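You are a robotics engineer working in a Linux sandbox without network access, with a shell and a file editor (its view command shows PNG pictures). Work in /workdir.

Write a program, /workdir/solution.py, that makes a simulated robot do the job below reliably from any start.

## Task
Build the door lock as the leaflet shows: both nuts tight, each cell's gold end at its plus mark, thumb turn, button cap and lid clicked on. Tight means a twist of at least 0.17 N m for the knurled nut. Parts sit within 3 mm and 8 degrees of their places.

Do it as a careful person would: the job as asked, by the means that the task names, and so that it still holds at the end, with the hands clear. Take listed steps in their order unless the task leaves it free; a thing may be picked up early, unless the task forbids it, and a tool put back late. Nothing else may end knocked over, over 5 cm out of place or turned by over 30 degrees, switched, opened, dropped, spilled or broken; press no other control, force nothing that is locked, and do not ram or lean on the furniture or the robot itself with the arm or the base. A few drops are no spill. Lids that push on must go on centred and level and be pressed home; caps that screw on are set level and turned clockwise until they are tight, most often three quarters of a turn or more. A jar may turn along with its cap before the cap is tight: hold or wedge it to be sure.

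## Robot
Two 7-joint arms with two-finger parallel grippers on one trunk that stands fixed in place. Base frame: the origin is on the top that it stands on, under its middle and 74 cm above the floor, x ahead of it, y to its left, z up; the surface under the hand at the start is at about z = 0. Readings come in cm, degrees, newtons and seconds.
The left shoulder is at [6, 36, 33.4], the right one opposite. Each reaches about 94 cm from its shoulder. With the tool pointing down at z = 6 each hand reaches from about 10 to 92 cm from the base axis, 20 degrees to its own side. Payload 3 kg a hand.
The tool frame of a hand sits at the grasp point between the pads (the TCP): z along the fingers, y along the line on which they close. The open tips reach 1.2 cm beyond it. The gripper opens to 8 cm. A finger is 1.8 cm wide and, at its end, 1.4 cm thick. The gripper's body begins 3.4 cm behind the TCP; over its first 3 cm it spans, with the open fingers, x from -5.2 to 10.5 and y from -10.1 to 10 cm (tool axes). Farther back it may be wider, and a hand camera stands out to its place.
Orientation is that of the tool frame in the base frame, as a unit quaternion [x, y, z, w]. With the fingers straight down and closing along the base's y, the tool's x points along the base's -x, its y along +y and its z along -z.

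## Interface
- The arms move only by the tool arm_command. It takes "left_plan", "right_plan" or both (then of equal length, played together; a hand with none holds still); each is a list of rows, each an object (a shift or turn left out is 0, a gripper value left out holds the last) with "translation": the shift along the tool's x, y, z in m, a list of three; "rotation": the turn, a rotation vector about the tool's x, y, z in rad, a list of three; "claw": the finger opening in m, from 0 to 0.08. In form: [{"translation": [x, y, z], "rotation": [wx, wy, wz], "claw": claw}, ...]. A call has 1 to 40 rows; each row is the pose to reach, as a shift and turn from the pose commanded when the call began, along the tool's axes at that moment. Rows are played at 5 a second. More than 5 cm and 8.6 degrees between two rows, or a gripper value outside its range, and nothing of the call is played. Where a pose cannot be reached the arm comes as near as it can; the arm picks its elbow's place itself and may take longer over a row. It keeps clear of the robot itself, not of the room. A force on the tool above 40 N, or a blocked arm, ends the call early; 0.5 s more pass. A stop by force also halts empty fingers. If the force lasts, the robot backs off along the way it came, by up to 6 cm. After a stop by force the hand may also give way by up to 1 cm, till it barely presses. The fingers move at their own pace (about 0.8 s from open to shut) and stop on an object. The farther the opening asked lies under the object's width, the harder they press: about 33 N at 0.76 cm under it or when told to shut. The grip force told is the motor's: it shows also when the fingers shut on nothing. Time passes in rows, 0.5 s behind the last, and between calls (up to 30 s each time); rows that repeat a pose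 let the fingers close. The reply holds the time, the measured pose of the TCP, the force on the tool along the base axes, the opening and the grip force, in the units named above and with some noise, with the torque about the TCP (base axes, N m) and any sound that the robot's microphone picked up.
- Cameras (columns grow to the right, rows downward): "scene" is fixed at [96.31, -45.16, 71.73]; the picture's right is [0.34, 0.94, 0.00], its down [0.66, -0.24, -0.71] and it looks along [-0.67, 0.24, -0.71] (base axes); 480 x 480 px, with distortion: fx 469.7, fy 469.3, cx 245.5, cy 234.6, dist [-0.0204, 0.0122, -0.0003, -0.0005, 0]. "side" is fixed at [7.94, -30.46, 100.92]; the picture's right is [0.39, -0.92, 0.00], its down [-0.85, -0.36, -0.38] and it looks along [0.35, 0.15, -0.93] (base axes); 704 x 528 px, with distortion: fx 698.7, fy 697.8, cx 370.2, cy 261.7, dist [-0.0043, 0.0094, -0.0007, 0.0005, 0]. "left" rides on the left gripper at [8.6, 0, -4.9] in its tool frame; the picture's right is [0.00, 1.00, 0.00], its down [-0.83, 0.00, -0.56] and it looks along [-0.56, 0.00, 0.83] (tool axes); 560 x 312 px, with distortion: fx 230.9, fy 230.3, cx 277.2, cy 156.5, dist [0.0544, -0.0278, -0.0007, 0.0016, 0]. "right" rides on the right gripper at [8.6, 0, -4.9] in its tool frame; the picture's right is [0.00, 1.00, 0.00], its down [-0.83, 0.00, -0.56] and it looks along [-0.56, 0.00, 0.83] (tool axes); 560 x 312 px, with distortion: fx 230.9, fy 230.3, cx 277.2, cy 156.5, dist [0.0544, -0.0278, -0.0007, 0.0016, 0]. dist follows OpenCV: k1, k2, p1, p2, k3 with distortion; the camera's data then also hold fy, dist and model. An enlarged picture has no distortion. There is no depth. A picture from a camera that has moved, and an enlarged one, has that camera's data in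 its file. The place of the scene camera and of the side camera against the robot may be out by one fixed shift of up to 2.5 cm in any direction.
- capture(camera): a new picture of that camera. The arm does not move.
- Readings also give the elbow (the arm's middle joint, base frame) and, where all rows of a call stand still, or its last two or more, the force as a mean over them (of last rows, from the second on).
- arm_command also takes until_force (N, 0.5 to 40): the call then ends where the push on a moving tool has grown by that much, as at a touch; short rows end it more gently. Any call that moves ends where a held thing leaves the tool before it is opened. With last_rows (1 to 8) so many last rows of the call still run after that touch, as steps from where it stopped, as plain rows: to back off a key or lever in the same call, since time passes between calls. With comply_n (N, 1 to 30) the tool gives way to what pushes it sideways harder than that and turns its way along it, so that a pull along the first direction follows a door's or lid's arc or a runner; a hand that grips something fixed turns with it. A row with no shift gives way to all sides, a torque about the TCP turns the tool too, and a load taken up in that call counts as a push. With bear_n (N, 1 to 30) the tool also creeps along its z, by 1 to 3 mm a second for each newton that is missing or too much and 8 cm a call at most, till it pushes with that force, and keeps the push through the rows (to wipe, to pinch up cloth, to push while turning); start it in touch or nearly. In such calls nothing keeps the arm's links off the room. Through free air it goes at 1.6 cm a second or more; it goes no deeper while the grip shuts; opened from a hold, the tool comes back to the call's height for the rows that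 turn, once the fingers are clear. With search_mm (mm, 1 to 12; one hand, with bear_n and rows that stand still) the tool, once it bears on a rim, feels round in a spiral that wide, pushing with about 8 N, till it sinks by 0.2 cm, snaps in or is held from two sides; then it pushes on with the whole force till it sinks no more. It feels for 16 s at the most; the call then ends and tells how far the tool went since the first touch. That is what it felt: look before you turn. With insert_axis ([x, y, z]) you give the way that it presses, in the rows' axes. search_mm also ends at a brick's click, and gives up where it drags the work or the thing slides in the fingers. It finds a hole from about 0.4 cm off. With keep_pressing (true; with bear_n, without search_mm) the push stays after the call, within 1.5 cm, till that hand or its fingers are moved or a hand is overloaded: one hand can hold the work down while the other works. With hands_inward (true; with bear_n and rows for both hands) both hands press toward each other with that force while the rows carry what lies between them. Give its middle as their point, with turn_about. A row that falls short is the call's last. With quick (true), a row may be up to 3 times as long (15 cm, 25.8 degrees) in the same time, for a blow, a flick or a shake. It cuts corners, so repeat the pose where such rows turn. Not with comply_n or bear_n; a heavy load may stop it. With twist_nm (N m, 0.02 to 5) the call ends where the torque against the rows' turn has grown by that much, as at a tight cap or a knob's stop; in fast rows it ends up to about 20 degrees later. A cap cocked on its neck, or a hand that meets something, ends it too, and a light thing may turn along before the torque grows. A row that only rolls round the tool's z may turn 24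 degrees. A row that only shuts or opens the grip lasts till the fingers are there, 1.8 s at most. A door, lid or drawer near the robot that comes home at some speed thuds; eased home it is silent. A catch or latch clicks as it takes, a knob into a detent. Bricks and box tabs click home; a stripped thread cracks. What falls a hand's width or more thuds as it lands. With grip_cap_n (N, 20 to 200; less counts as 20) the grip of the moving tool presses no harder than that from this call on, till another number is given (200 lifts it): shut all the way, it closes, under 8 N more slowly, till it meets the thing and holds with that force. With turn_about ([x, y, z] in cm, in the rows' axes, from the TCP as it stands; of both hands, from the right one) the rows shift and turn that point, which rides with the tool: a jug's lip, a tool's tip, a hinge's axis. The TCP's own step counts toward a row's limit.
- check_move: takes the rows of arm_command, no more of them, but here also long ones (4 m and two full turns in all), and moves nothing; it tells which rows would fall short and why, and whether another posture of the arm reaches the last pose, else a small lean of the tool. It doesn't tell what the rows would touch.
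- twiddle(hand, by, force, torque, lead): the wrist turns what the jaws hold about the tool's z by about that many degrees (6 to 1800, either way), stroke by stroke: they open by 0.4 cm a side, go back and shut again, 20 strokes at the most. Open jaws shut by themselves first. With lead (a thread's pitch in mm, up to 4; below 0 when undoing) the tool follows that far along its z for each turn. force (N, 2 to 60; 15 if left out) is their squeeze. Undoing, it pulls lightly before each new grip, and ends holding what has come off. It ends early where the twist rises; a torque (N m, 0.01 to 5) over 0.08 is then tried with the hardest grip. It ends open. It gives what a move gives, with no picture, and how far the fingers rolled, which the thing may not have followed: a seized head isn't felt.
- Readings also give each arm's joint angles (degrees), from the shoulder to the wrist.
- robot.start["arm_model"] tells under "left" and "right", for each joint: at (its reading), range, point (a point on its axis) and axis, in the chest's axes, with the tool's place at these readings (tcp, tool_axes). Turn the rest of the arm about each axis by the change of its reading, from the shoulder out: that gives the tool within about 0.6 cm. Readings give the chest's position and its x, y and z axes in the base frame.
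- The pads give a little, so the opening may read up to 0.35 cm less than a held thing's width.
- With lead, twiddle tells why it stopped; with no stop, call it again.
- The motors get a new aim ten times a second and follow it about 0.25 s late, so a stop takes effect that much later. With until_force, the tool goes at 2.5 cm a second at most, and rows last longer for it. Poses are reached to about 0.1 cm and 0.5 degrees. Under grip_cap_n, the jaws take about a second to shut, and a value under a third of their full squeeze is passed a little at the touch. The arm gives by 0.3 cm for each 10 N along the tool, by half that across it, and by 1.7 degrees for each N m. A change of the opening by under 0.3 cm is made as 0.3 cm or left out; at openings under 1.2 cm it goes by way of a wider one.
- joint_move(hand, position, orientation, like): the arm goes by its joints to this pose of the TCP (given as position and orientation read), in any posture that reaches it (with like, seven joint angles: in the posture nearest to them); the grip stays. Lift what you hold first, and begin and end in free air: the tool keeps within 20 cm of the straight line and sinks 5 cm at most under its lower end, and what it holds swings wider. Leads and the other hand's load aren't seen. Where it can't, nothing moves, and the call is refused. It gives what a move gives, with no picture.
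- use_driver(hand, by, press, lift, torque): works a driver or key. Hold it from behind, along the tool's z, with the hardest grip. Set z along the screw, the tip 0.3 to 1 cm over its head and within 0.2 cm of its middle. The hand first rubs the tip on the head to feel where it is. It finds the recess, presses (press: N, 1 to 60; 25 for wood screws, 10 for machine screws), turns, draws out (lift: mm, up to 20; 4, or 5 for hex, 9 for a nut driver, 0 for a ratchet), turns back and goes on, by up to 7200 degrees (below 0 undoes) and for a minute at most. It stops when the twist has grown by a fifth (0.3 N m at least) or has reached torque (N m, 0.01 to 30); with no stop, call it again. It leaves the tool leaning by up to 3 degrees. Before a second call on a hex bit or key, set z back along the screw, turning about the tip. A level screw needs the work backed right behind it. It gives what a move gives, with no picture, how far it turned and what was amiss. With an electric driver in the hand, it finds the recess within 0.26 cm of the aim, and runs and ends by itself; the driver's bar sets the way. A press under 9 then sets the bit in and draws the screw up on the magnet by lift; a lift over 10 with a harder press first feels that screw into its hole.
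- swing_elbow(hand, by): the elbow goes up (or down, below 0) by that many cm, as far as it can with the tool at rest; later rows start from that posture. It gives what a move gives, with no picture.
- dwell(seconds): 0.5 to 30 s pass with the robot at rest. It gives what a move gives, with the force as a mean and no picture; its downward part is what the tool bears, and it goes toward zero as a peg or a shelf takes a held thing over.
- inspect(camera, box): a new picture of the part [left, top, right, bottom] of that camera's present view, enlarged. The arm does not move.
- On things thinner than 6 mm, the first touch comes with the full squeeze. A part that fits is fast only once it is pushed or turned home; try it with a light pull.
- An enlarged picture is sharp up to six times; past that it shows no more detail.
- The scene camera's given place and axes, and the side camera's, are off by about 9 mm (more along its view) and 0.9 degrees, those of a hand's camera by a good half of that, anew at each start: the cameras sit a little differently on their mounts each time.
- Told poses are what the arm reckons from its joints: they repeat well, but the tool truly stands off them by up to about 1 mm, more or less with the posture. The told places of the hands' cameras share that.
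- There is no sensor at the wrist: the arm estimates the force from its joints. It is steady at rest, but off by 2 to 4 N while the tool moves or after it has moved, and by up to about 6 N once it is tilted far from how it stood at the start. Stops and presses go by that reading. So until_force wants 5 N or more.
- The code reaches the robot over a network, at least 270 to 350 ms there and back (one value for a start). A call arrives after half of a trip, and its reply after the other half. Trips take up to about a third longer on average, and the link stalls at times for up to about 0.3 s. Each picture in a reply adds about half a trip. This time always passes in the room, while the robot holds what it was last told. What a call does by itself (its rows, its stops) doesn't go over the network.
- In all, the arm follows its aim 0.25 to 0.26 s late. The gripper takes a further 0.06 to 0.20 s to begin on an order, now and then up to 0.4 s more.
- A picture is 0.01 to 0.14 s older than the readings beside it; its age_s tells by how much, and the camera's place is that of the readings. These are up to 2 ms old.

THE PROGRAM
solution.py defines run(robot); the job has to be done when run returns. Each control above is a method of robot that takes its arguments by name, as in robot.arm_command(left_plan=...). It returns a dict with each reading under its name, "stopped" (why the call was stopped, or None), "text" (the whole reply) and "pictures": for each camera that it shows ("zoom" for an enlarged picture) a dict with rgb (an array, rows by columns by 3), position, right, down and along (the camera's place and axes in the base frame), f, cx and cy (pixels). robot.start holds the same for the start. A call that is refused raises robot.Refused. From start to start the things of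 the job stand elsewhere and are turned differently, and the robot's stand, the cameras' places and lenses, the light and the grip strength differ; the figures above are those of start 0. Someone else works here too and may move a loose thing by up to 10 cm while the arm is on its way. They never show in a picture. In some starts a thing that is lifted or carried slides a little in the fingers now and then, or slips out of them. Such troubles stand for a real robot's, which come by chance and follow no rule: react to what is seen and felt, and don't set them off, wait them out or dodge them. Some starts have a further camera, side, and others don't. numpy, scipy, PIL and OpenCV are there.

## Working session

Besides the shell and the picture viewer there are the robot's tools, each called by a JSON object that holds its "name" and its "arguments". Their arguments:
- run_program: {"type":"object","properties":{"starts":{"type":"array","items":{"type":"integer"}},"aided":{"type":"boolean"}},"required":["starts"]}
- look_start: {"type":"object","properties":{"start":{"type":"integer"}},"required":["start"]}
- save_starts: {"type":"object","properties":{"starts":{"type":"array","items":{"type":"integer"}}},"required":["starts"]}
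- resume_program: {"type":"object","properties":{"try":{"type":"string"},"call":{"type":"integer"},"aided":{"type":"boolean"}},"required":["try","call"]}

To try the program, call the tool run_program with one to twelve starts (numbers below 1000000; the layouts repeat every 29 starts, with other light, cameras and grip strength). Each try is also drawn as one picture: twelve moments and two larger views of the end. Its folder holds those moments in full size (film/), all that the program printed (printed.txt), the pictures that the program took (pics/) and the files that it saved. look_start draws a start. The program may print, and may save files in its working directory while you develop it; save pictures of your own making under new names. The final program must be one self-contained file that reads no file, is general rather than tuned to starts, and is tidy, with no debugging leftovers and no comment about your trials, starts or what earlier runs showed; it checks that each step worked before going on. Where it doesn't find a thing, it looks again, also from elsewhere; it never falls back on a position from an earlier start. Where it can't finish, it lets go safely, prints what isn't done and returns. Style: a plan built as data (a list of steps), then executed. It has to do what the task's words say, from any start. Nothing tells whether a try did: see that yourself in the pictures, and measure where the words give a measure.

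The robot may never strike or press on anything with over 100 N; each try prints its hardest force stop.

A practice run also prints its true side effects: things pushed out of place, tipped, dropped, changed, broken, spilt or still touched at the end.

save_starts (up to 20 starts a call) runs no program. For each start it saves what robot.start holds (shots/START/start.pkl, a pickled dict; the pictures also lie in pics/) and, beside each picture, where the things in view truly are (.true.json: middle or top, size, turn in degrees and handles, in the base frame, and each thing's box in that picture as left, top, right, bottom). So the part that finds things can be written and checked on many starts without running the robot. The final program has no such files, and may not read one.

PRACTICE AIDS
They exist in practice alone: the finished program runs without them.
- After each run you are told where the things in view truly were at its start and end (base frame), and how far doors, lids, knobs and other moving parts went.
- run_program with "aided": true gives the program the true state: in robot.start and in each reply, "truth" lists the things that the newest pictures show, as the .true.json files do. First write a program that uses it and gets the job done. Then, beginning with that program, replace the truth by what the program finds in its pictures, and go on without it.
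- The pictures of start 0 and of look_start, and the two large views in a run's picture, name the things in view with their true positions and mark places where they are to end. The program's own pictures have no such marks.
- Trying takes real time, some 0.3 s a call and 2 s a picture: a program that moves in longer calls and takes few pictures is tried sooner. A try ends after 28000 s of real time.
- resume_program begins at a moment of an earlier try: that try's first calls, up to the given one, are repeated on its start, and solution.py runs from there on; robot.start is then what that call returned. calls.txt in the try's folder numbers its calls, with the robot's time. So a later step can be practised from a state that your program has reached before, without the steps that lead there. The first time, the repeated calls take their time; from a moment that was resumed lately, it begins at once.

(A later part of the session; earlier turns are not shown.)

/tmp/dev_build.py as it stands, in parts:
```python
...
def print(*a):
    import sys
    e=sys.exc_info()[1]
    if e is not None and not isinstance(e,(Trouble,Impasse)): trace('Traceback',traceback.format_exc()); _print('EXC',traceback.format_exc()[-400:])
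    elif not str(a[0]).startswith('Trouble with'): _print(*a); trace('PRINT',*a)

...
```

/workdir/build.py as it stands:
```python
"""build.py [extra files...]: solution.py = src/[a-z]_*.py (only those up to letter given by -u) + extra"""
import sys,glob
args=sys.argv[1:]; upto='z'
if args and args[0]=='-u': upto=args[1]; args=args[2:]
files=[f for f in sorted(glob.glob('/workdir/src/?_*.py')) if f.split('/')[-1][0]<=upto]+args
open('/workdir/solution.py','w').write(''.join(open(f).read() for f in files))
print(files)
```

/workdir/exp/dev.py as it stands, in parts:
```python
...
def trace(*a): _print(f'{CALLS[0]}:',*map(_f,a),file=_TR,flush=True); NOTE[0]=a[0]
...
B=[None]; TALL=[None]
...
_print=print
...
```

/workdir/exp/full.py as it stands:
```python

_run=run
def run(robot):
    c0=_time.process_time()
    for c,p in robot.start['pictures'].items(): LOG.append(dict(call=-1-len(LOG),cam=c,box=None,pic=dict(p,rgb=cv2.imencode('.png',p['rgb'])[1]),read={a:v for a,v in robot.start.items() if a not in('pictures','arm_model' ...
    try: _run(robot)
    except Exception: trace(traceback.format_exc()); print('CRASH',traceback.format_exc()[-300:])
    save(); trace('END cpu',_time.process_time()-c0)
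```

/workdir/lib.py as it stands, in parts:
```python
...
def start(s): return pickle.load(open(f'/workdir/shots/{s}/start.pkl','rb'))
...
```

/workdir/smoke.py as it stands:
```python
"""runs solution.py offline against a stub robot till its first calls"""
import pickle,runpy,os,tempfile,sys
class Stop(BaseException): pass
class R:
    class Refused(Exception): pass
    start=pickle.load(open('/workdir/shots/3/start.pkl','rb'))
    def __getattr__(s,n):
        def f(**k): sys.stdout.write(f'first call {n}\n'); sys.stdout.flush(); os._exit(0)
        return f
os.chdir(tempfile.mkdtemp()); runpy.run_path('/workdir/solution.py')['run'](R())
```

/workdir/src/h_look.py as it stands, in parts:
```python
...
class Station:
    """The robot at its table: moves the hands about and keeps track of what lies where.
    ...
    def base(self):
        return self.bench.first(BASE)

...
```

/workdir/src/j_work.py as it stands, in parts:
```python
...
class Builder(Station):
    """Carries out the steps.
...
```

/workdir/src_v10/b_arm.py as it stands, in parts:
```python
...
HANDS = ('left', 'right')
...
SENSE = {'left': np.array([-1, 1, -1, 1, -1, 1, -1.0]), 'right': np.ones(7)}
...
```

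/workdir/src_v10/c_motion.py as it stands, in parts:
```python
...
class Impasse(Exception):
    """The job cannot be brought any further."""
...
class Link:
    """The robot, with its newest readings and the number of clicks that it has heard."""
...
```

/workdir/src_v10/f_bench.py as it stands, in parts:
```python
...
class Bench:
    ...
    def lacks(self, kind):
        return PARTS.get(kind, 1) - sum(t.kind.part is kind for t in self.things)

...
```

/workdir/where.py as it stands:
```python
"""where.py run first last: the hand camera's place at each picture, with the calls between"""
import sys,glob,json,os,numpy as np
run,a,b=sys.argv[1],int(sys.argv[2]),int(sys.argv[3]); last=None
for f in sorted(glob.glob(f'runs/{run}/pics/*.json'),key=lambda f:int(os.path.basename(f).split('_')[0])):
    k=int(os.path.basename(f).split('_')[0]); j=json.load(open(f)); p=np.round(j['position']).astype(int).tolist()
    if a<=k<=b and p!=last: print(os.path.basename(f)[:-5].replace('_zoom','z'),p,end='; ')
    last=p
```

View /workdir/view/b.png

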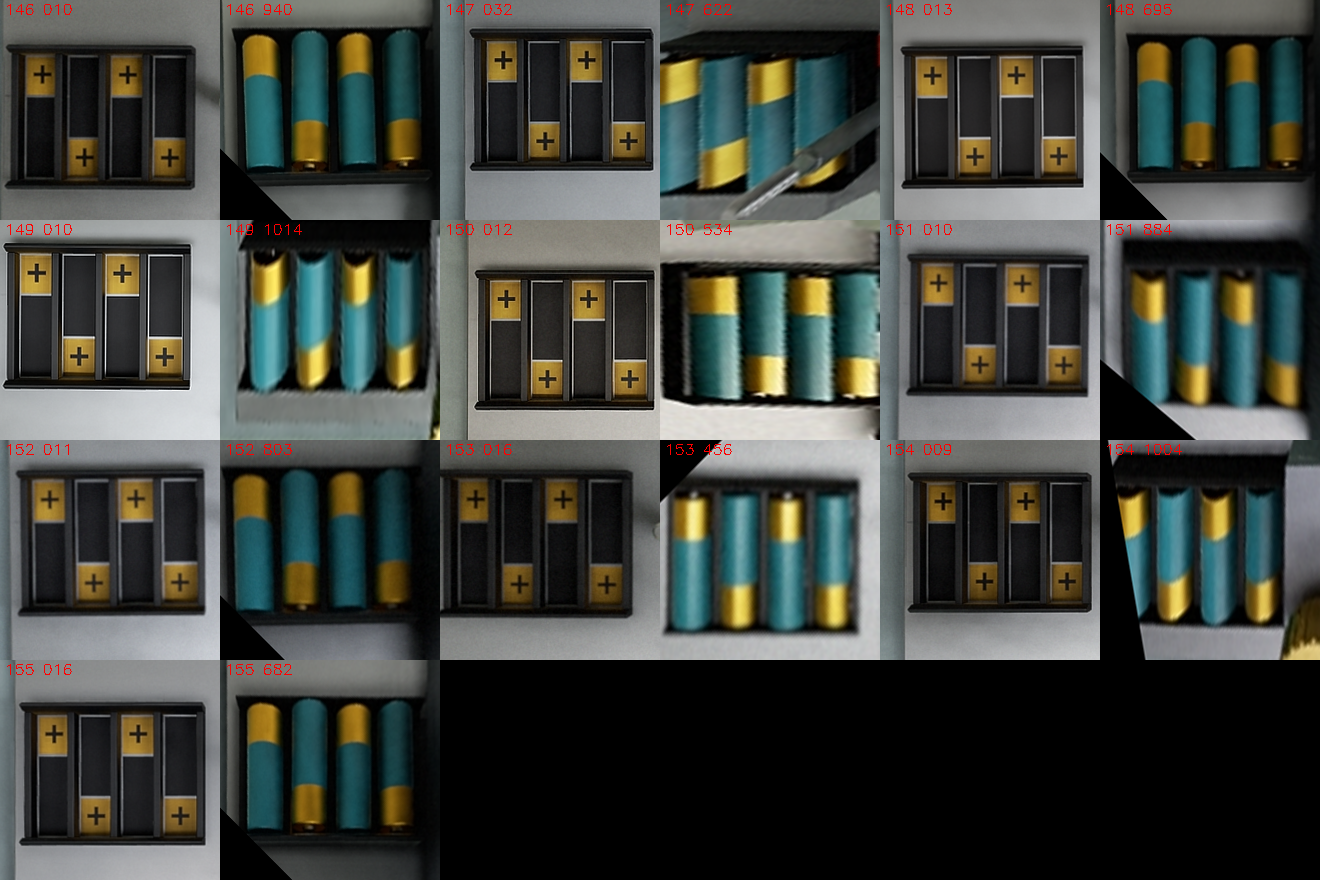

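```bash
cd /workdir && cat > exp/strike.py <<'E'

_call2=Link.call; _HIT=[0]
def _watch(self,control,**k):
    before={h:self.room.posture[h].copy() for h in HANDS}
    r=_call2(self,control,**k)
    if control=='joint_move':
        h=k['hand']; trace('jm',h,np.array(k['position']),'like',np.array(k['like'])*SENSE[h],'got',self.room.posture[h])
        if r.get('stopped'):
            _HIT[0]+=1; trace('STRIKE',h,before[h],r['text']); _print('STRIKE',CALLS[0],h,before[h].tolist(),(np.array(k['like'])*SENSE[h]).tolist(),r['text'])
            trace('walls',self.room.walls,'base',B[0].base.at)
            for c in self.robot.start['pictures']: _call2(self,'capture',camera=c)
    if control=='capture' and (_HIT[0] or CALLS[0]>640): raise Impasse('enough')
    return r
Link.call=_watch
_search=Station.search
def _s(self,kinds,around):
    _search(self,kinds,around); trace('after search lacks',[k.name for k in kinds if self.bench.lacks(k)])
Station.search=_s
Builder.withdraw=lambda self: None
E
python build.py exp/dev.py exp/strike.py exp/full.py >/dev/null && python smoke.py
```

```text
first call joint_move
```

{"name": "run_program", "arguments": {"starts": [152], "aided": true}}

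```text
start 152: the program ran to its end; ended at 1362 s after 697 calls; force stops 0; side effects: none; picture: runs/061_start152/film.png
truly, at the start (base frame, cm): dead bolt middle [38.8, -33.8, 0.7], turned -28.0 degrees; round buzzer middle [52.3, -20.9, 0.7], turned -135.0 degrees; worm motor middle [18.2, 17.3, 0.9], turned -96.0 degrees; large gear middle [22.4, -26.3, 0.8], turned -3.0 degrees; small gear middle [16.6, -19.5, 0.8], turned -60.0 degrees; circuit board middle [18.8, 7.9, 0.8], turned 44.0 degrees; lock cover middle [71.1, -28.1, 2.3], turned -157.0 degrees; teal cell middle [27.6, 12.7, 0.7], turned -16.0 degrees; teal cell middle [22.0, 2.8, 0.7], turned 167.0 degrees; teal cell middle [35.7, 1.1, 1.2], turned -39.0 degrees; teal cell middle [38.9, 7.7, 0.7], turned -153.0 degrees; knurled nut middle [47.3, -30.5, 0.7], turned -26.0 degrees; knurled nut middle [52.6, -33.0, 0.7], turned -25.0 degrees; thumb turn middle [48.7, -23.6, 1.1], turned 66.0 degrees; red button cap middle [47.1, -14.9, 0.6], turned 132.0 degrees; battery lid middle [44.3, -8.4, 1.6], turned 50.0 degrees
truly, at the end (base frame, cm): dead bolt middle [35.8, -24.3, 2.3], turned -46.0 degrees; round buzzer middle [39.2, -18.2, 2.3], turned 118.0 degrees; worm motor middle [35.2, -15.7, 2.5], turned -45.0 degrees; large gear middle [35.0, -18.8, 3.0], turned 42.0 degrees; small gear middle [37.6, -20.3, 3.0], turned 77.0 degrees; circuit board middle [29.9, -19.7, 3.0], turned -45.0 degrees; lock cover middle [34.4, -19.4, 3.9], turned -45.0 degrees; teal cell middle [28.8, -13.9, 2.3], turned 135.0 degrees; teal cell middle [26.3, -11.4, 2.3], turned 135.0 degrees; teal cell middle [24.9, -10.2, 2.3], turned -45.0 degrees; teal cell middle [27.5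, -12.7, 2.3], turned -45.0 degrees; knurled nut middle [31.2, -15.6, 5.7], turned 157.0 degrees; knurled nut middle [52.6, -33.0, 0.7], turned -25.0 degrees; thumb turn middle [48.7, -23.6, 1.1], turned 66.0 degrees; red button cap middle [47.1, -14.9, 0.6], turned 132.0 degrees; battery lid middle [44.3, -8.4, 1.6], turned 50.0 degrees
Stopped: enough.
Not done: nut, button cap, thumb turn, lid
```

```bash
cd /workdir && cp final_v5.py solution.py; grep -n -E "station|trouble|REFUSED|>>|after search|==" runs/061_start152/trace.txt | cut -d: -f2- | cut -c1-150 | head -90; python where.py 061_start152 60 320 | cut -c1-1500
```

```text
51: station left [6.00 -18.00 0.70] 68.80
59: station left [-9.00 9.00 0.70] 79.40
63: station left [18.00 18.00 0.70] 86.80
67: station left [-42.00 3.00 0.70] 95.30
78: station right [51.00 9.00 0.70] 115.30
87: station right [-30.00 -21.00 0.70] 132.00
94: station right [3.00 12.00 0.70] 145.30
99:    !! trouble: no free way for the left arm
99:    !! trouble: no hand can look there
104: station left [-12.00 -27.00 0.70] 175.90
105:    !! trouble: no hand can look there
109: station left [6.00 18.00 0.70] 184.10
111:    !! trouble: no hand can look there
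117: station right [-51.00 21.00 0.70] 203.00
127: station right [-45.00 -18.00 0.70] 226.10
133:    !! trouble: joint_move was refused: it found no way there; nothing moved
132: REFUSED joint_move joint_move was refused: it found no way there; nothing moved [-25.40 -17.18 61.40] [144.54 -61.10 4.40 149.09 -4.28 35.34 -69.
133:    !! trouble: joint_move was refused: it found no way there; nothing moved
132: REFUSED joint_move joint_move was refused: it found no way there; nothing moved [-11.59 -21.66 76.16] [143.89 -76.74 3.26 137.27 -21.64 50.93 -55
133:    !! trouble: joint_move was refused: it found no way there; nothing moved
132: REFUSED joint_move joint_move was refused: it found no way there; nothing moved [-3.11 -5.60 68.54] [128.95 -68.34 -13.73 140.32 -8.38 47.46 -55.
134: station right [-39.00 -12.00 0.70] 240.20
138: station right [33.00 -33.00 0.70] 249.10
143:    !! trouble: no hand can look there
144: station right [18.00 -6.00 0.70] 256.40
147:    !! trouble: no hand can look there
149: station right [-36.00 -6.00 0.70] 263.80
152: station right [18.00 6.00 0.70] 270.00
153:    !! trouble: no hand can look there
155: station right [-33.00 15.00 0.70] 274.90
156:    !! trouble: no hand can look there
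157: station right [-21.00 9.00 0.70] 278.10
160: station right [-33.00 -15.00 0.70] 285.20
161:    !! trouble: no hand can look there
161:    !! trouble: no hand can look there
163: station right [6.00 -18.00 0.70] 291.70
166: station right [18.00 18.00 0.70] 296.20
168: after search lacks []
168: == cell direct left 14.57 5.00 0.00 296.20 daring 0.00 
200: == cell direct left 17.57 5.00 0.00 370.00 daring 0.00 
229: == cell relay right 11.69 5.00 15.00 427.20 daring 0.00 
250: == cell direct left 14.05 5.00 0.00 477.50 daring 0.00 
282: == cell relay right 7.36 5.00 0.00 541.50 daring 0.00 
303: == cell direct left 13.41 5.00 0.00 591.70 daring 0.00 
335: == buzzer direct left 7.10 1.40 0.00 662.60 daring 0.00 
355: == bolt direct left 7.95 2.00 0.00 701.40 daring 0.00 
376: == board relay right 7.11 1.40 0.00 741.10 daring 0.00 
397: == board direct left 4.59 1.40 0.00 787.70 daring 0.00 
421: == motor direct right 15.64 1.80 0.00 832.10 daring 0.00 
454: == large gear direct left 8.47 1.70 0.00 898.20 daring 0.00 
480: == small gear direct left 7.80 1.30 0.00 950.10 daring 0.00 
499: == cover direct right 10.13 4.20 0.00 985.70 daring 0.00 
530: == nut direct left 7.54 2.40 0.00 1052.10 daring 0.00 
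669:    >> arm_command None stopped in row 12 (left hand): the torque grew by the amount asked; the commanded pose is now the measured one
679:    >> arm_command None stopped in row 2 (left hand): the torque grew by the amount asked; the commanded pose is now the measured one
684:    >> arm_command None stopped in row 2 (left hand): the torque grew by the amount asked; the commanded pose is now the measured one
687: == nut direct right 6.03 2.40 0.00 1343.80 daring 0.00 
064_left [23, -36, 31]; 073_left [30, -2, 31]; 079_left [58, -18, 31]; 084_left [4, 18, 36]; 098_right [76, -48, 36]; 110_right [-2, -10, 31]; 118_right [40, -8, 36]; 130_left [4, -8, 30]; 136_left [46, -6, 36]; 137z [46, -6, 35]; 146_right [24, 20, 30]; 157_right [-11, 3, 31]; 169_right [15, 3, 30]; 173_right [30, -61, 36]; 180_right [38, -31, 36]; 185_right [-1, 5, 36]; 189_right [47, -23, 31]; 192_right [17, 19, 31]; 194_right [21, 7, 36]; 198_right [11, 10, 30]; 201_right [20, -33, 41]; 204_right [55, -14, 41]; 213_left [29, 7, 18]; 218z [29, 7, 10]; 224z [19, -4, 10]; 241z [17, -6, 19]; 245_left [13, 5, 18]; 248z [13, 5, 9]; 256z [20, -5, 10]; 272z [22, -3, 19]; 281_right [27, 2, 16]; 284z [29, 3, 7]; 291z [55, -27, 16]; 303_left [54, -6, 18]; 306z [55, -6, 9]; 314z [21, -7, 10]; 
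```

```bash
cd /workdir && cat > solution.py <<'E'
def run(robot):
    s = robot.start
    print(s['t'], s.get('stopped'), s['left_position'], s['left_joint angles'], s['right_position'], s['right_joint angles'])
E
ls runs/060_start152/pics | grep -E 'png$' | sort -n | awk -F_ '$1>55 && $1<300 {printf "%s ", $0}' | sed 's/.png//g' | cut -c1-2500
```

```text
060_left 061_zoom 062_zoom 063_zoom 067_left 068_zoom 069_zoom 071_zoom 072_zoom 073_zoom 074_zoom 075_zoom 078_left 079_zoom 080_zoom 081_zoom 088_right 089_zoom 090_zoom 091_zoom 100_right 101_zoom 112_right 117_right 118_zoom 119_zoom 120_zoom 124_right 125_zoom 133_right 135_zoom 136_zoom 137_zoom 148_right 151_right 155_right 156_zoom 159_right 160_zoom 163_right 166_right 167_zoom 168_zoom 179_right 199_right 200_zoom 213_left 218_left 219_zoom 221_left 222_zoom 226_left 227_zoom 228_zoom 231_left 240_right 243_right 244_zoom 251_left 252_zoom 261_right 266_right 269_right 270_zoom 273_right 275_right 277_right 279_zoom 282_right 283_zoom 284_zoom 287_right 288_zoom 290_right 299_left 
```

{"name": "resume_program", "arguments": {"try": "060_start152", "call": 254, "aided": true}}

```text
start 152: the program ran to its end; ended at 549 s after 0 calls; force stops 0; side effects: none; picture: runs/062_start152/film.png
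truly, at the start (base frame, cm): dead bolt middle [38.8, -33.8, 0.7], turned -28.0 degrees; round buzzer middle [52.3, -20.9, 0.7], turned -135.0 degrees; worm motor middle [18.2, 17.3, 0.9], turned -96.0 degrees; large gear middle [22.4, -26.3, 0.8], turned -3.0 degrees; small gear middle [16.6, -19.5, 0.8], turned -60.0 degrees; circuit board middle [18.8, 7.9, 0.8], turned 44.0 degrees; lock cover middle [71.1, -28.1, 2.3], turned -157.0 degrees; teal cell middle [27.6, 12.7, 0.7], turned -16.0 degrees; teal cell middle [22.0, 2.8, 0.7], turned 167.0 degrees; teal cell middle [35.7, 1.1, 1.2], turned -39.0 degrees; teal cell middle [38.9, 7.7, 0.7], turned -153.0 degrees; knurled nut middle [47.3, -30.5, 0.7], turned -26.0 degrees; knurled nut middle [52.6, -33.0, 0.7], turned -25.0 degrees; thumb turn middle [48.7, -23.6, 1.1], turned 66.0 degrees; red button cap middle [47.1, -14.9, 0.6], turned 132.0 degrees; battery lid middle [44.3, -8.4, 1.6], turned 50.0 degrees
truly, at the end (base frame, cm): dead bolt middle [38.8, -33.8, 0.7], turned -28.0 degrees; round buzzer middle [52.3, -20.9, 0.7], turned -135.0 degrees; worm motor middle [18.2, 17.3, 0.9], turned -96.0 degrees; large gear middle [22.4, -26.3, 0.8], turned -3.0 degrees; small gear middle [16.6, -19.5, 0.8], turned -60.0 degrees; circuit board middle [18.8, 7.9, 0.8], turned 44.0 degrees; lock cover middle [71.1, -28.1, 2.3], turned -157.0 degrees; teal cell middle [27.6, 12.7, 0.7], turned -16.0 degrees; teal cell middle [22.0, 2.8, 0.7], turned 167.0 degrees; teal cell middle [35.7, 1.1, 1.2], turned -39.0 degrees; teal cell middle [38.9, 7.7, 0.7], turned -153.0 degrees; knurled nut middle [47.3, -30.5, 0.7], turned -26.0 degrees; knurled nut middle [52.6, -33.0, 0.7], turned -25.0 degrees;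 thumb turn middle [48.7, -23.6, 1.1], turned 66.0 degrees; red button cap middle [47.1, -14.9, 0.6], turned 132.0 degrees; battery lid middle [44.3, -8.4, 1.6], turned 50.0 degrees
548.5 None [35.57, 1.12, 12.72] [46.2, 6.9, 3.4, 145.7, -0.8, 27.5, 11.4] [-21.64, -63.68, 49.07] [-130.6, -30.0, -3.2, 124.9, -1.7, 85.2, 1.5]
```

```bash
cd /workdir && grep -H ">>" runs/*/trace.txt | grep -v -E "torque grew|None None|snap None|thud None" | sed -E 's/[0-9]+(\.[0-9]+)?/N/g' | cut -d'>' -f3- | cut -c1-120 | sort | uniq -c | sort -rn | head -14; echo; grep -H ">>" runs/*/trace.txt | grep -i -E "force on|blocked|above" | awk -F: '{print $2, $0}' | sort -n | cut -c1-230 | head -14; echo; grep -H ">> joint_move" runs/*/trace.txt | grep -i -E "force|blocked" | cut -c1-200 | tail -12; tail -22 runs/060_start152/calls.txt | awk '{printf "%s:%.1f%s ", $1,$2-p,substr($4,1,1); p=$2}'; echo; head -52 runs/060_start152/calls.txt | awk '{printf "%s:%.1f%s ", $1,$2-p,substr($4,1,1); p=$2}'; ls runs/062_start152 runs/062_start152/film; wc -l runs/062_start152/calls.txt
```

```text
    193  arm_command snap stopped in row N (left hand): the force on the tool changed by as much as was asked; the commanded pos
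     55  arm_command None stopped in row N (left hand): the held thing left the tool; the commanded pose is now the measured one
     28  arm_command None stopped in row N (left hand): the force on the tool passed its limit at N N (the readings are from aft
     23  joint_move thud stopped (right hand): the held thing left the tool; the commanded pose is now the measured one
     22  arm_command None stopped in row N (right hand): the held thing left the tool; the commanded pose is now the measured on
     18  joint_move thud stopped (left hand): the held thing left the tool; the commanded pose is now the measured one
     18  arm_command snap stopped in row N (right hand): the force on the tool changed by as much as was asked; the commanded po
     13  arm_command thud stopped in row N (left hand): the held thing left the tool; the commanded pose is now the measured one
     11  arm_command None stopped in row N (left hand): it sank and bears again, or is held from two sides; the commanded pose i
      9  twiddle None the twist at the wrist rose to the torque asked for
      7  arm_command None stopped in row N (right hand): the force on the tool passed its limit at N N (the readings are from af
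      5  twiddle None the force on the tool passed its limit at N N (the readings are from after the stop); the commanded pose i
      5  joint_move None stopped (left hand): the held thing left the tool; the commanded pose is now the measured one
      4  arm_command thud stopped in row N (right hand): the held thing left the tool; the commanded pose is now the measured on

2 runs/055_start122/trace.txt:2:    >> arm_command snap stopped in row 18 (left hand): the force on the tool changed by as much as was asked; the commanded pose now lies on the row's line, as far along as the tool got
2 runs/056_start122/trace.txt:2:    >> arm_command snap stopped in row 18 (left hand): the force on the tool changed by as much as was asked; the commanded pose now lies on the row's line, as far along as the tool got
22 runs/016_start5/trace.txt:22:    >> joint_move None stopped (left hand): the force on the tool passed its limit at 96 N (the readings are from after the stop); the commanded pose is now the measured one
92 runs/015_start0/trace.txt:92:    >> arm_command None stopped in row 4 (left hand): the force on the tool passed its limit at 64 N (the readings are from after the stop); the commanded pose is now the measured one
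98 runs/020_start1/trace.txt:98:    >> arm_command None stopped in row 19 (left hand): the force on the tool passed its limit at 40 N (the readings are from after the stop); the commanded pose is now the measured one
99 runs/047_start74/trace.txt:99:    >> arm_command None stopped in row 15 (left hand): the force on the tool passed its limit at 40 N (the readings are from after the stop); the commanded pose is now the measured one
116 runs/039_start40/trace.txt:116:    >> arm_command None stopped in row 16 (left hand): the force on the tool passed its limit at 40 N (the readings are from after the stop); the commanded pose is now the measured one
119 runs/025_start9/trace.txt:119:    >> arm_command None stopped in row 21 (left hand): the force on the tool passed its limit at 40 N (the readings are from after the stop); the commanded pose is now the measured one
131 runs/030_start7/trace.txt:131:    >> arm_command None stopped in row 22 (left hand): the force on the tool passed its limit at 49 N (the readings are from after the stop); the commanded pose is now the measured one
134 runs/015_start3/trace.txt:134:    >> arm_command None stopped in row 4 (left hand): the force on the tool passed its limit at 40 N (the readings are from after the stop); the commanded pose is now the measured one
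141 runs/015_start0/trace.txt:141:    >> arm_command None stopped in row 4 (left hand): the force on the tool passed its limit at 40 N (the readings are from after the stop); the commanded pose is now the measured one
154 runs/040_start63/trace.txt:154:    >> arm_command None stopped in row 18 (left hand): the force on the tool passed its limit at 40 N (the readings are from after the stop); the commanded pose is now the measured one
155 runs/030_start7/trace.txt:155:    >> arm_command None stopped in row 22 (left hand): the force on the tool passed its limit at 98 N (the readings are from after the stop); the commanded pose is now the measured one
156 runs/015_start2/trace.txt:156:    >> arm_command None stopped in row 4 (left hand): the force on the tool passed its limit at 41 N (the readings are from after the stop); the commanded pose is now the measured one

runs/016_start5/trace.txt:22:    >> joint_move None stopped (left hand): the force on the tool passed its limit at 96 N (the readings are from after the stop); the commanded pose is now the measured o
1047:2199.5a 1048:2.6a 1049:3.5j 1050:2.7a 1051:0.3i 1052:0.7c 1053:2.0a 1054:1.7a 1055:7.6a 1056:1.1a 1057:1.2a 1058:1.7a 1059:1.2a 1060:1.1a 1061:5.6a 1062:1.4a 1063:2.2a 1064:0.3i 1065:2.4j 1066:0.4i 1067:2.2j 1068:1.9j 
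1:4.5j 2:2.5j 3:1.9j 4:0.3c 5:5.1j 6:1.5j 7:1.3a 8:0.3c 9:1.9i 10:0.5i 11:0.6i 12:1.1c 13:0.8i 14:0.7i 15:0.9i 16:0.6i 17:0.7i 18:0.8i 19:0.6i 20:0.6i 21:0.7i 22:0.6i 23:0.7i 24:0.6i 25:2.2j 26:1.9j 27:2.8j 28:2.5j 29:2.5j 30:1.3a 31:0.3c 32:2.3i 33:0.5i 34:0.5i 35:1.2c 36:0.6i 37:0.8i 38:1.0i 39:0.8i 40:0.8i 41:0.8i 42:0.6i 43:0.6i 44:3.1j 45:2.7j 46:2.7j 47:3.1j 48:3.1j 49:0.3c 50:0.9i 51:0.6i 52:0.7i runs/062_start152:
calls.txt
film
film.png
printed.txt
solution.py

runs/062_start152/film:
00_0s.png
01_25s.png
02_51s.png
03_75s.png
04_113s.png
05_149s.png
06_180s.png
07_224s.png
08_290s.png
09_366s.png
10_457s.png
11_549s.png
254 runs/062_start152/calls.txt
```

{"name": "resume_program", "arguments": {"try": "016_start5", "call": 23, "aided": true}}

```text
refused: try: one of 060_start153, 060_start151, 060_start150, 060_start148, 060_start155, 060_start149, 060_start154, 060_start152, 060_start147, 060_start146, 061_start152, 062_start152
```

```bash
cd /workdir; grep -H -A1 "passed its limit" runs/0[2-6]*/trace.txt | grep -v '^--' | sed -E 's/runs\///; s/\/trace.txt//; s/the force on the tool passed its limit//; s/\(the readings.*//' | cut -c1-150 | paste - - | cut -c1-230 | tail -32; sed -n '1,400p' runs/030_start7/trace.txt | grep -E '^(14[5-9]|15[0-9]|16[0-2]):' | cut -c1-190
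```

```text
020_start1:98:    >> arm_command None stopped in row 19 (left hand):  at 40 N 	020_start1-98: pressed [-0.01 -0.04 0.09] [0.90 -0.90 1.20] 0 TRUE [-0.01 -0.00 -0.01] 0 tilt 15
020_start6:225:    >> arm_command None stopped in row 19 (right hand):  at 40 N 	020_start6-225: pressed [0.03 -0.03 0.06] [-1.00 0.30 1.00] 0 TRUE [-0.10 0.12 -0.03] 0 tilt 9
021_start8:304:    >> arm_command None stopped in row 1 (left hand):  at 40 N 	021_start8-304: grip [0.03 -0.03 0.00 -0.16 0.00 -0.22] 1.98 2.00 [28.50]
025_start1:227:    >> arm_command None stopped in row 2 (left hand):  at 95 N 	025_start1-227:    !! trouble: the left hand did not get where it was sent
025_start9:119:    >> arm_command None stopped in row 21 (left hand):  at 40 N 	025_start9-119: pressed [0.12 -0.04 0.09] [0.80 -0.10 -0.10] 0 TRUE [-0.12 0.16 -0.06] -0 tilt 11
030_start7:131:    >> arm_command None stopped in row 22 (left hand):  at 49 N 	030_start7-131: pressed [0.00 -0.07 0.09] [-1.30 0.20 5.70] 0 TRUE [0.12 0.05 -0.05] 0 tilt 12
030_start7:155:    >> arm_command None stopped in row 22 (left hand):  at 98 N 	030_start7-155: pressed [0.09 -0.06 0.09] [2.00 1.60 3.50] 0 TRUE [-0.10 0.05 -0.06] 0 tilt 11
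033_start16:172:    >> arm_command None stopped in row 13 (left hand):  at 40 N 	033_start16-172: pressed [-0.11 0.06 0.11] [1.90 -0.90 1.30] 0 TRUE [-0.04 0.15 -0.06] 0 tilt 20
033_start8:240:    >> arm_command None stopped in row 18 (right hand):  at 40 N 	033_start8-240: pressed [0.12 -0.08 0.21] [-0.50 -1.30 4.00] 0 TRUE [0.02 0.02 -0.11] -1 tilt 41
033_start8:390:    >> arm_command None stopped in row 6 (left hand):  at 40 N 	033_start8:390:    !! trouble: the hand met something stops so far: 2, the hardest at 40 N | stopped in row 6 (left hand):  at 40 N 
033_start8-390: == small gear direct left 26.03 1.30 0.00 708.30 daring 0.00 	039_start40:116:    >> arm_command None stopped in row 16 (left hand):  at 40 N 
039_start40-116: pressed [-0.09 0.05 0.10] [2.10 2.70 3.30] 0 TRUE [-0.08 0.02 -0.02] -1 tilt 12	039_start44:760:    >> arm_command None stopped in row 3 (right hand):  at 44 N 
039_start44-760:    !! trouble: the right hand was stopped	039_start44:762:    >> arm_command None stopped in row 4 (right hand):  at 44 N 
039_start44-762:    !! trouble: the right hand was stopped	039_start44:1207:    >> arm_command None stopped in row 4 (left hand):  at 40 N 
039_start44-1207:    !! trouble: the left hand was stopped	039_start46:794:    >> arm_command None stopped in row 4 (left hand):  at 47 N 
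039_start46-794:    !! trouble: the left hand was stopped	040_start61:226:    >> arm_command None stopped in row 19 (left hand):  at 49 N 
040_start61-226: pressed [0.09 0.17 0.09] [1.30 1.30 3.30] 0 TRUE [-0.07 -0.00 -0.03] 1 tilt 39	040_start63:154:    >> arm_command None stopped in row 18 (left hand):  at 40 N 
040_start63-154: pressed [-0.12 -0.00 0.08] [0.00 -0.50 1.50] 0 TRUE [-0.05 0.15 -0.08] -1 tilt 14	041_start60:237:    >> arm_command None stopped in row 17 (left hand):  at 40 N 
041_start60-237: pressed [-0.17 -0.02 0.05] [-0.50 -0.10 0.60] 0 TRUE [-0.06 0.12 -0.01] -1 tilt 16	041_start70:321:    >> arm_command None stopped in row 1 (left hand):  at 142 N 
041_start70-321: grip [-0.07 0.00 -0.08 -0.25 0.03 -0.09] 1.21 1.40 [30.40]	047_start74:99:    >> arm_command None stopped in row 15 (left hand):  at 40 N 
047_start74-99: pressed [-0.08 0.07 0.10] [-1.80 2.70 1.50] 0 TRUE [0.01 0.06 -0.05] -0 tilt 30	047_start74:285:    >> arm_command None stopped in row 3 (left hand):  at 50 N 
047_start74-285: slid True [0.11 0.11 0.39] [-1.00 2.40 3.60]	047_start76:227:    >> arm_command None stopped in row 18 (left hand):  at 65 N 
047_start76-227: pressed [-0.04 -0.04 0.11] [0.10 1.40 0.40] 0 TRUE [-0.12 0.04 -0.09] -1 tilt 34	047_start78:195:    >> arm_command None stopped in row 6 (left hand):  at 44 N 
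047_start78:195:    !! trouble: the hand met something stops so far: 1, the hardest at 44 N | stopped in row 6 (left hand):  at 44 N 	047_start78-201: host [-0.10 0.05 0.03 -0.00 0.00 0.00] 0.93
057_start86:352:    >> arm_command None stopped in row 19 (left hand):  at 50 N 	057_start86-352: pressed [0.19 0.29 0.19] [0.80 -0.90 1.00] 0 TRUE [-0.14 0.12 -0.27] -0 tilt 15
057_start87:185:    >> arm_command None stopped in row 17 (left hand):  at 40 N 	057_start87-185: pressed [0.14 -0.03 0.19] [0.50 -1.00 -1.00] 0 TRUE [-0.06 0.12 -0.38] 9 tilt 55
145: BIAS 0.00 -0.00
147: in hand [0.00 0.01 0.05 -0.01 -0.00 0.21] 0.97 [0.20 0.01 -0.02 -1.17 -7.12 -1.14] 0.96 4.92
148: host [-0.01 -0.02 -0.06 0.00 0.00 0.02] 0.71
149: over seat [0.07 0.01 0.03 -0.12 0.04 0.35] [1.40 -1.70 2.20]
150: down True [0.00 0.04 0.21] [1.00 0.20 3.00] TRUE [-0.10 0.05 -0.26] 0 tilt 0
155:    >> arm_command None stopped in row 22 (left hand): the force on the tool passed its limit at 98 N (the readings are from after the stop); the commanded pose is now the measured one
155: pressed [0.09 -0.06 0.09] [2.00 1.60 3.50] 0 TRUE [-0.10 0.05 -0.06] 0 tilt 11
157: seated [-0.04 0.05 -0.14 0.00 -0.05 -2.38] 0.74 0.95 0.51 TRUE [0.02 0.06 0.00] -0 tilt 11
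157: == cell direct left 18.05 5.00 0.00 280.30
162: examine cell [22.04 2.82 0.00] 167.11 0 ['0:0.95/1.14', '0:0.87/0.62'] TRUE [-0.08 0.04 0.00] 0 tilt 0
```

```bash
cd /workdir && cat > solution.py <<'E'
def run(robot):
    print(' | '.join(l for l in robot.start['text'].split('\n') if 'stop' in l or l.startswith('t:'))[:600] or 'no line on stops')
    print(' | '.join(l for l in robot.dwell(seconds=0.5)['text'].split('\n') if 'stop' in l or l.startswith('t:'))[:600])
E
sed -n '255,470p' runs/060_start152/calls.txt | awk '{printf "%s:%.1f%s ", $1,$2-p,substr($4,1,1); p=$2}'; echo; grep -E '^(31[0-9]|32[0-9]):' runs/041_start70/trace.txt | cut -c1-200; grep -E '^(22[0-9]):' runs/025_start1/trace.txt | cut -c1-200
```

```text
255:548.2a 256:0.3c 257:0.5i 258:0.9i 259:4.6a 260:0.4i 261:2.2a 262:1.9a 263:2.4a 264:1.7j 265:3.5a 266:0.4i 267:0.7c 268:1.6a 269:2.8a 270:1.1a 271:1.2a 272:1.5a 273:1.8a 274:1.4a 275:5.6a 276:1.3a 277:2.1a 278:5.7a 279:1.2a 280:2.5a 281:0.3i 282:3.0j 283:2.7j 284:1.6a 285:0.3c 286:0.6i 287:4.7a 288:0.3i 289:2.2a 290:1.9a 291:3.1a 292:2.2j 293:2.0j 294:3.4a 295:0.4i 296:0.6c 297:1.5a 298:2.5a 299:1.0a 300:1.3a 301:1.4a 302:1.7a 303:1.4a 304:5.4a 305:1.3a 306:2.1a 307:5.1a 308:1.3a 309:2.5a 310:0.3i 311:4.0j 312:2.8j 313:2.7j 314:2.7j 315:3.2j 316:3.0j 317:1.5a 318:0.4c 319:0.5i 320:4.9a 321:0.4i 322:2.3a 323:1.8a 324:3.4a 325:2.7j 326:2.6j 327:0.3i 328:5.6a 329:2.6a 330:1.2a 331:2.7a 332:3.2j 333:3.4j 334:2.5j 335:1.9j 336:1.9j 337:1.6a 338:0.3c 339:0.6i 340:4.7a 341:0.3i 342:2.1a 343:1.8a 344:2.7a 345:1.8j 346:1.8j 347:3.6a 348:0.3i 349:0.7c 350:1.5a 351:2.5a 352:1.0a 353:1.5a 354:1.4a 355:1.7a 356:1.4a 357:5.7a 358:1.3a 359:2.0a 360:5.7a 361:1.3a 362:2.5a 363:0.4i 364:3.6j 365:2.0j 366:3.2j 367:2.6j 368:2.5j 369:3.4j 370:2.0a 371:0.3c 372:0.6i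 373:4.7a 374:0.4i 375:2.2a 376:2.4a 377:2.7a 378:2.2j 379:2.2j 380:0.4i 381:5.1a 382:2.6a 383:1.3a 384:2.6a 385:3.5j 386:2.8j 387:3.1j 388:2.9j 389:2.1j 390:1.6a 391:0.4c 392:0.7i 393:4.7a 394:0.3i 395:2.0a 396:1.9a 397:3.4a 398:3.9j 399:4.0j 400:3.4a 401:0.3i 402:0.7c 403:1.5a 404:2.7a 405:1.1a 406:1.4a 407:1.5a 408:1.4a 409:1.5a 410:5.5a 411:1.2a 412:2.0a 413:5.6a 414:1.4a 415:2.4a 416:0.4i 417:5.1j 418:3.7j 419:1.4a 420:0.3c 421:0.6i 422:4.4a 423:0.3i 424:2.4a 425:1.8a 426:2.5a 427:3.4j 428:3.2a 429:0.3i 430:0.7c 431:1.5a 432:2.4a 433:1.1a 434:1.2a 435:2.5a 436:0.3i 437:3.2j 438:1.3a 439:0.3c 440:0.6i 441:4.7a 442:0.3i 443:2.2a 444:1.7a 445:2.6a 446:2.1j 447:3.5a 448:0.3i 449:0.6c 450:1.8a 451:3.1a 452:3.8a 453:1.9a 454:3.9a 455:1.8a 456:1.0a 457:1.9a 458:2.4a 459:0.3i 460:2.8j 461:1.8j 462:3.1j 463:2.5j 464:2.3j 465:3.2j 466:1.4a 467:0.4c 468:0.6i 469:1.6a 470:4.5j 
312: host [0.14 -0.09 0.06 -0.01 -0.00 -0.75] 0.78
312: seated [-0.13 -0.04 0.21 -1.66 -0.20 -0.86] 0.96 0.94 0.46 TRUE [-0.16 0.05 0.00] -1 tilt 55
312: == buzzer direct left 15.12 1.40 0.00 604.20 daring 0.00 
317: examine buzzer [48.03 -0.00 0.00] 43.21 0 ['0:0.99/1.19'] TRUE [-0.07 0.03 -0.05] -3 tilt 0
319: near [0.04 -0.05 -0.03 0.00 0.00 0.00] 1.00 TRUE [-0.01 0.02 -0.08] -3 tilt 0
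321:    >> arm_command None stopped in row 1 (left hand): the force on the tool passed its limit at 142 N (the readings are from after the stop); the commanded pose is now the measured one
321: grip [-0.07 0.00 -0.08 -0.25 0.03 -0.09] 1.21 1.40 [30.40]
325: in hand [0.02 0.03 0.08 -0.00 0.01 0.14] 0.86 [-0.01 0.03 0.07 -0.21 1.80 0.04] 0.91 1.25
326: host [0.05 0.19 -0.01 0.00 -0.01 -0.50] 0.60
327: over seat [0.06 -0.03 0.03 -0.08 0.09 -0.08] [2.00 -0.30 -1.10]
328: down False [-0.02 -0.02 -0.05] [1.70 -1.20 1.30] TRUE [0.06 0.05 -0.06] -4 tilt 0
220: in hand [-0.09 -0.00 0.03 -0.00 0.00 0.06] 0.80 [-0.08 -0.00 -0.00 0.09 1.92 -0.23] 0.91 1.27
221: host [-0.04 0.05 -0.06 0.01 -0.00 0.02] 0.86
222: over seat [-0.00 -0.06 -0.02 0.11 0.18 -0.12] [-0.20 -1.30 0.90]
223: down True [0.04 -0.07 0.42] [-0.90 -0.50 0.20] TRUE [0.00 0.12 -0.41] -5 tilt 2
225: down False [-0.01 0.01 0.04] [-1.00 0.80 3.70] TRUE [0.00 0.02 -0.11] -5 tilt 2
227:    >> arm_command None stopped in row 2 (left hand): the force on the tool passed its limit at 95 N (the readings are from after the stop); the commanded pose is now the measured one
227:    !! trouble: the left hand did not get where it was sent
228:    !! trouble: the left hand did not get where it was sent
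```

{"name": "resume_program", "arguments": {"try": "060_start152", "call": 254, "aided": true}}

```text
start 152: the program ran to its end; ended at 550 s after 1 calls; force stops 0; side effects: none; picture: runs/063_start152/film.png
truly, at the start (base frame, cm): dead bolt middle [38.8, -33.8, 0.7], turned -28.0 degrees; round buzzer middle [52.3, -20.9, 0.7], turned -135.0 degrees; worm motor middle [18.2, 17.3, 0.9], turned -96.0 degrees; large gear middle [22.4, -26.3, 0.8], turned -3.0 degrees; small gear middle [16.6, -19.5, 0.8], turned -60.0 degrees; circuit board middle [18.8, 7.9, 0.8], turned 44.0 degrees; lock cover middle [71.1, -28.1, 2.3], turned -157.0 degrees; teal cell middle [27.6, 12.7, 0.7], turned -16.0 degrees; teal cell middle [22.0, 2.8, 0.7], turned 167.0 degrees; teal cell middle [35.7, 1.1, 1.2], turned -39.0 degrees; teal cell middle [38.9, 7.7, 0.7], turned -153.0 degrees; knurled nut middle [47.3, -30.5, 0.7], turned -26.0 degrees; knurled nut middle [52.6, -33.0, 0.7], turned -25.0 degrees; thumb turn middle [48.7, -23.6, 1.1], turned 66.0 degrees; red button cap middle [47.1, -14.9, 0.6], turned 132.0 degrees; battery lid middle [44.3, -8.4, 1.6], turned 50.0 degrees
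truly, at the end (base frame, cm): dead bolt middle [38.8, -33.8, 0.7], turned -28.0 degrees; round buzzer middle [52.3, -20.9, 0.7], turned -135.0 degrees; worm motor middle [18.2, 17.3, 0.9], turned -96.0 degrees; large gear middle [22.4, -26.3, 0.8], turned -3.0 degrees; small gear middle [16.6, -19.5, 0.8], turned -60.0 degrees; circuit board middle [18.8, 7.9, 0.8], turned 44.0 degrees; lock cover middle [71.1, -28.1, 2.3], turned -157.0 degrees; teal cell middle [27.6, 12.7, 0.7], turned -16.0 degrees; teal cell middle [22.0, 2.8, 0.7], turned 167.0 degrees; teal cell middle [35.7, 1.1, 1.2], turned -39.0 degrees; teal cell middle [38.9, 7.7, 0.7], turned -153.0 degrees; knurled nut middle [47.3, -30.5, 0.7], turned -26.0 degrees; knurled nut middle [52.6, -33.0, 0.7], turned -25.0 degrees; thumb turn middle [48.7, -23.6, 1.1], turned 66.0 degrees; red button cap middle [47.1, -14.9, 0.6], turned 132.0 degrees; battery lid middle [44.3, -8.4, 1.6], turned 50.0 degrees
t: 548.5
t: 549.8
```

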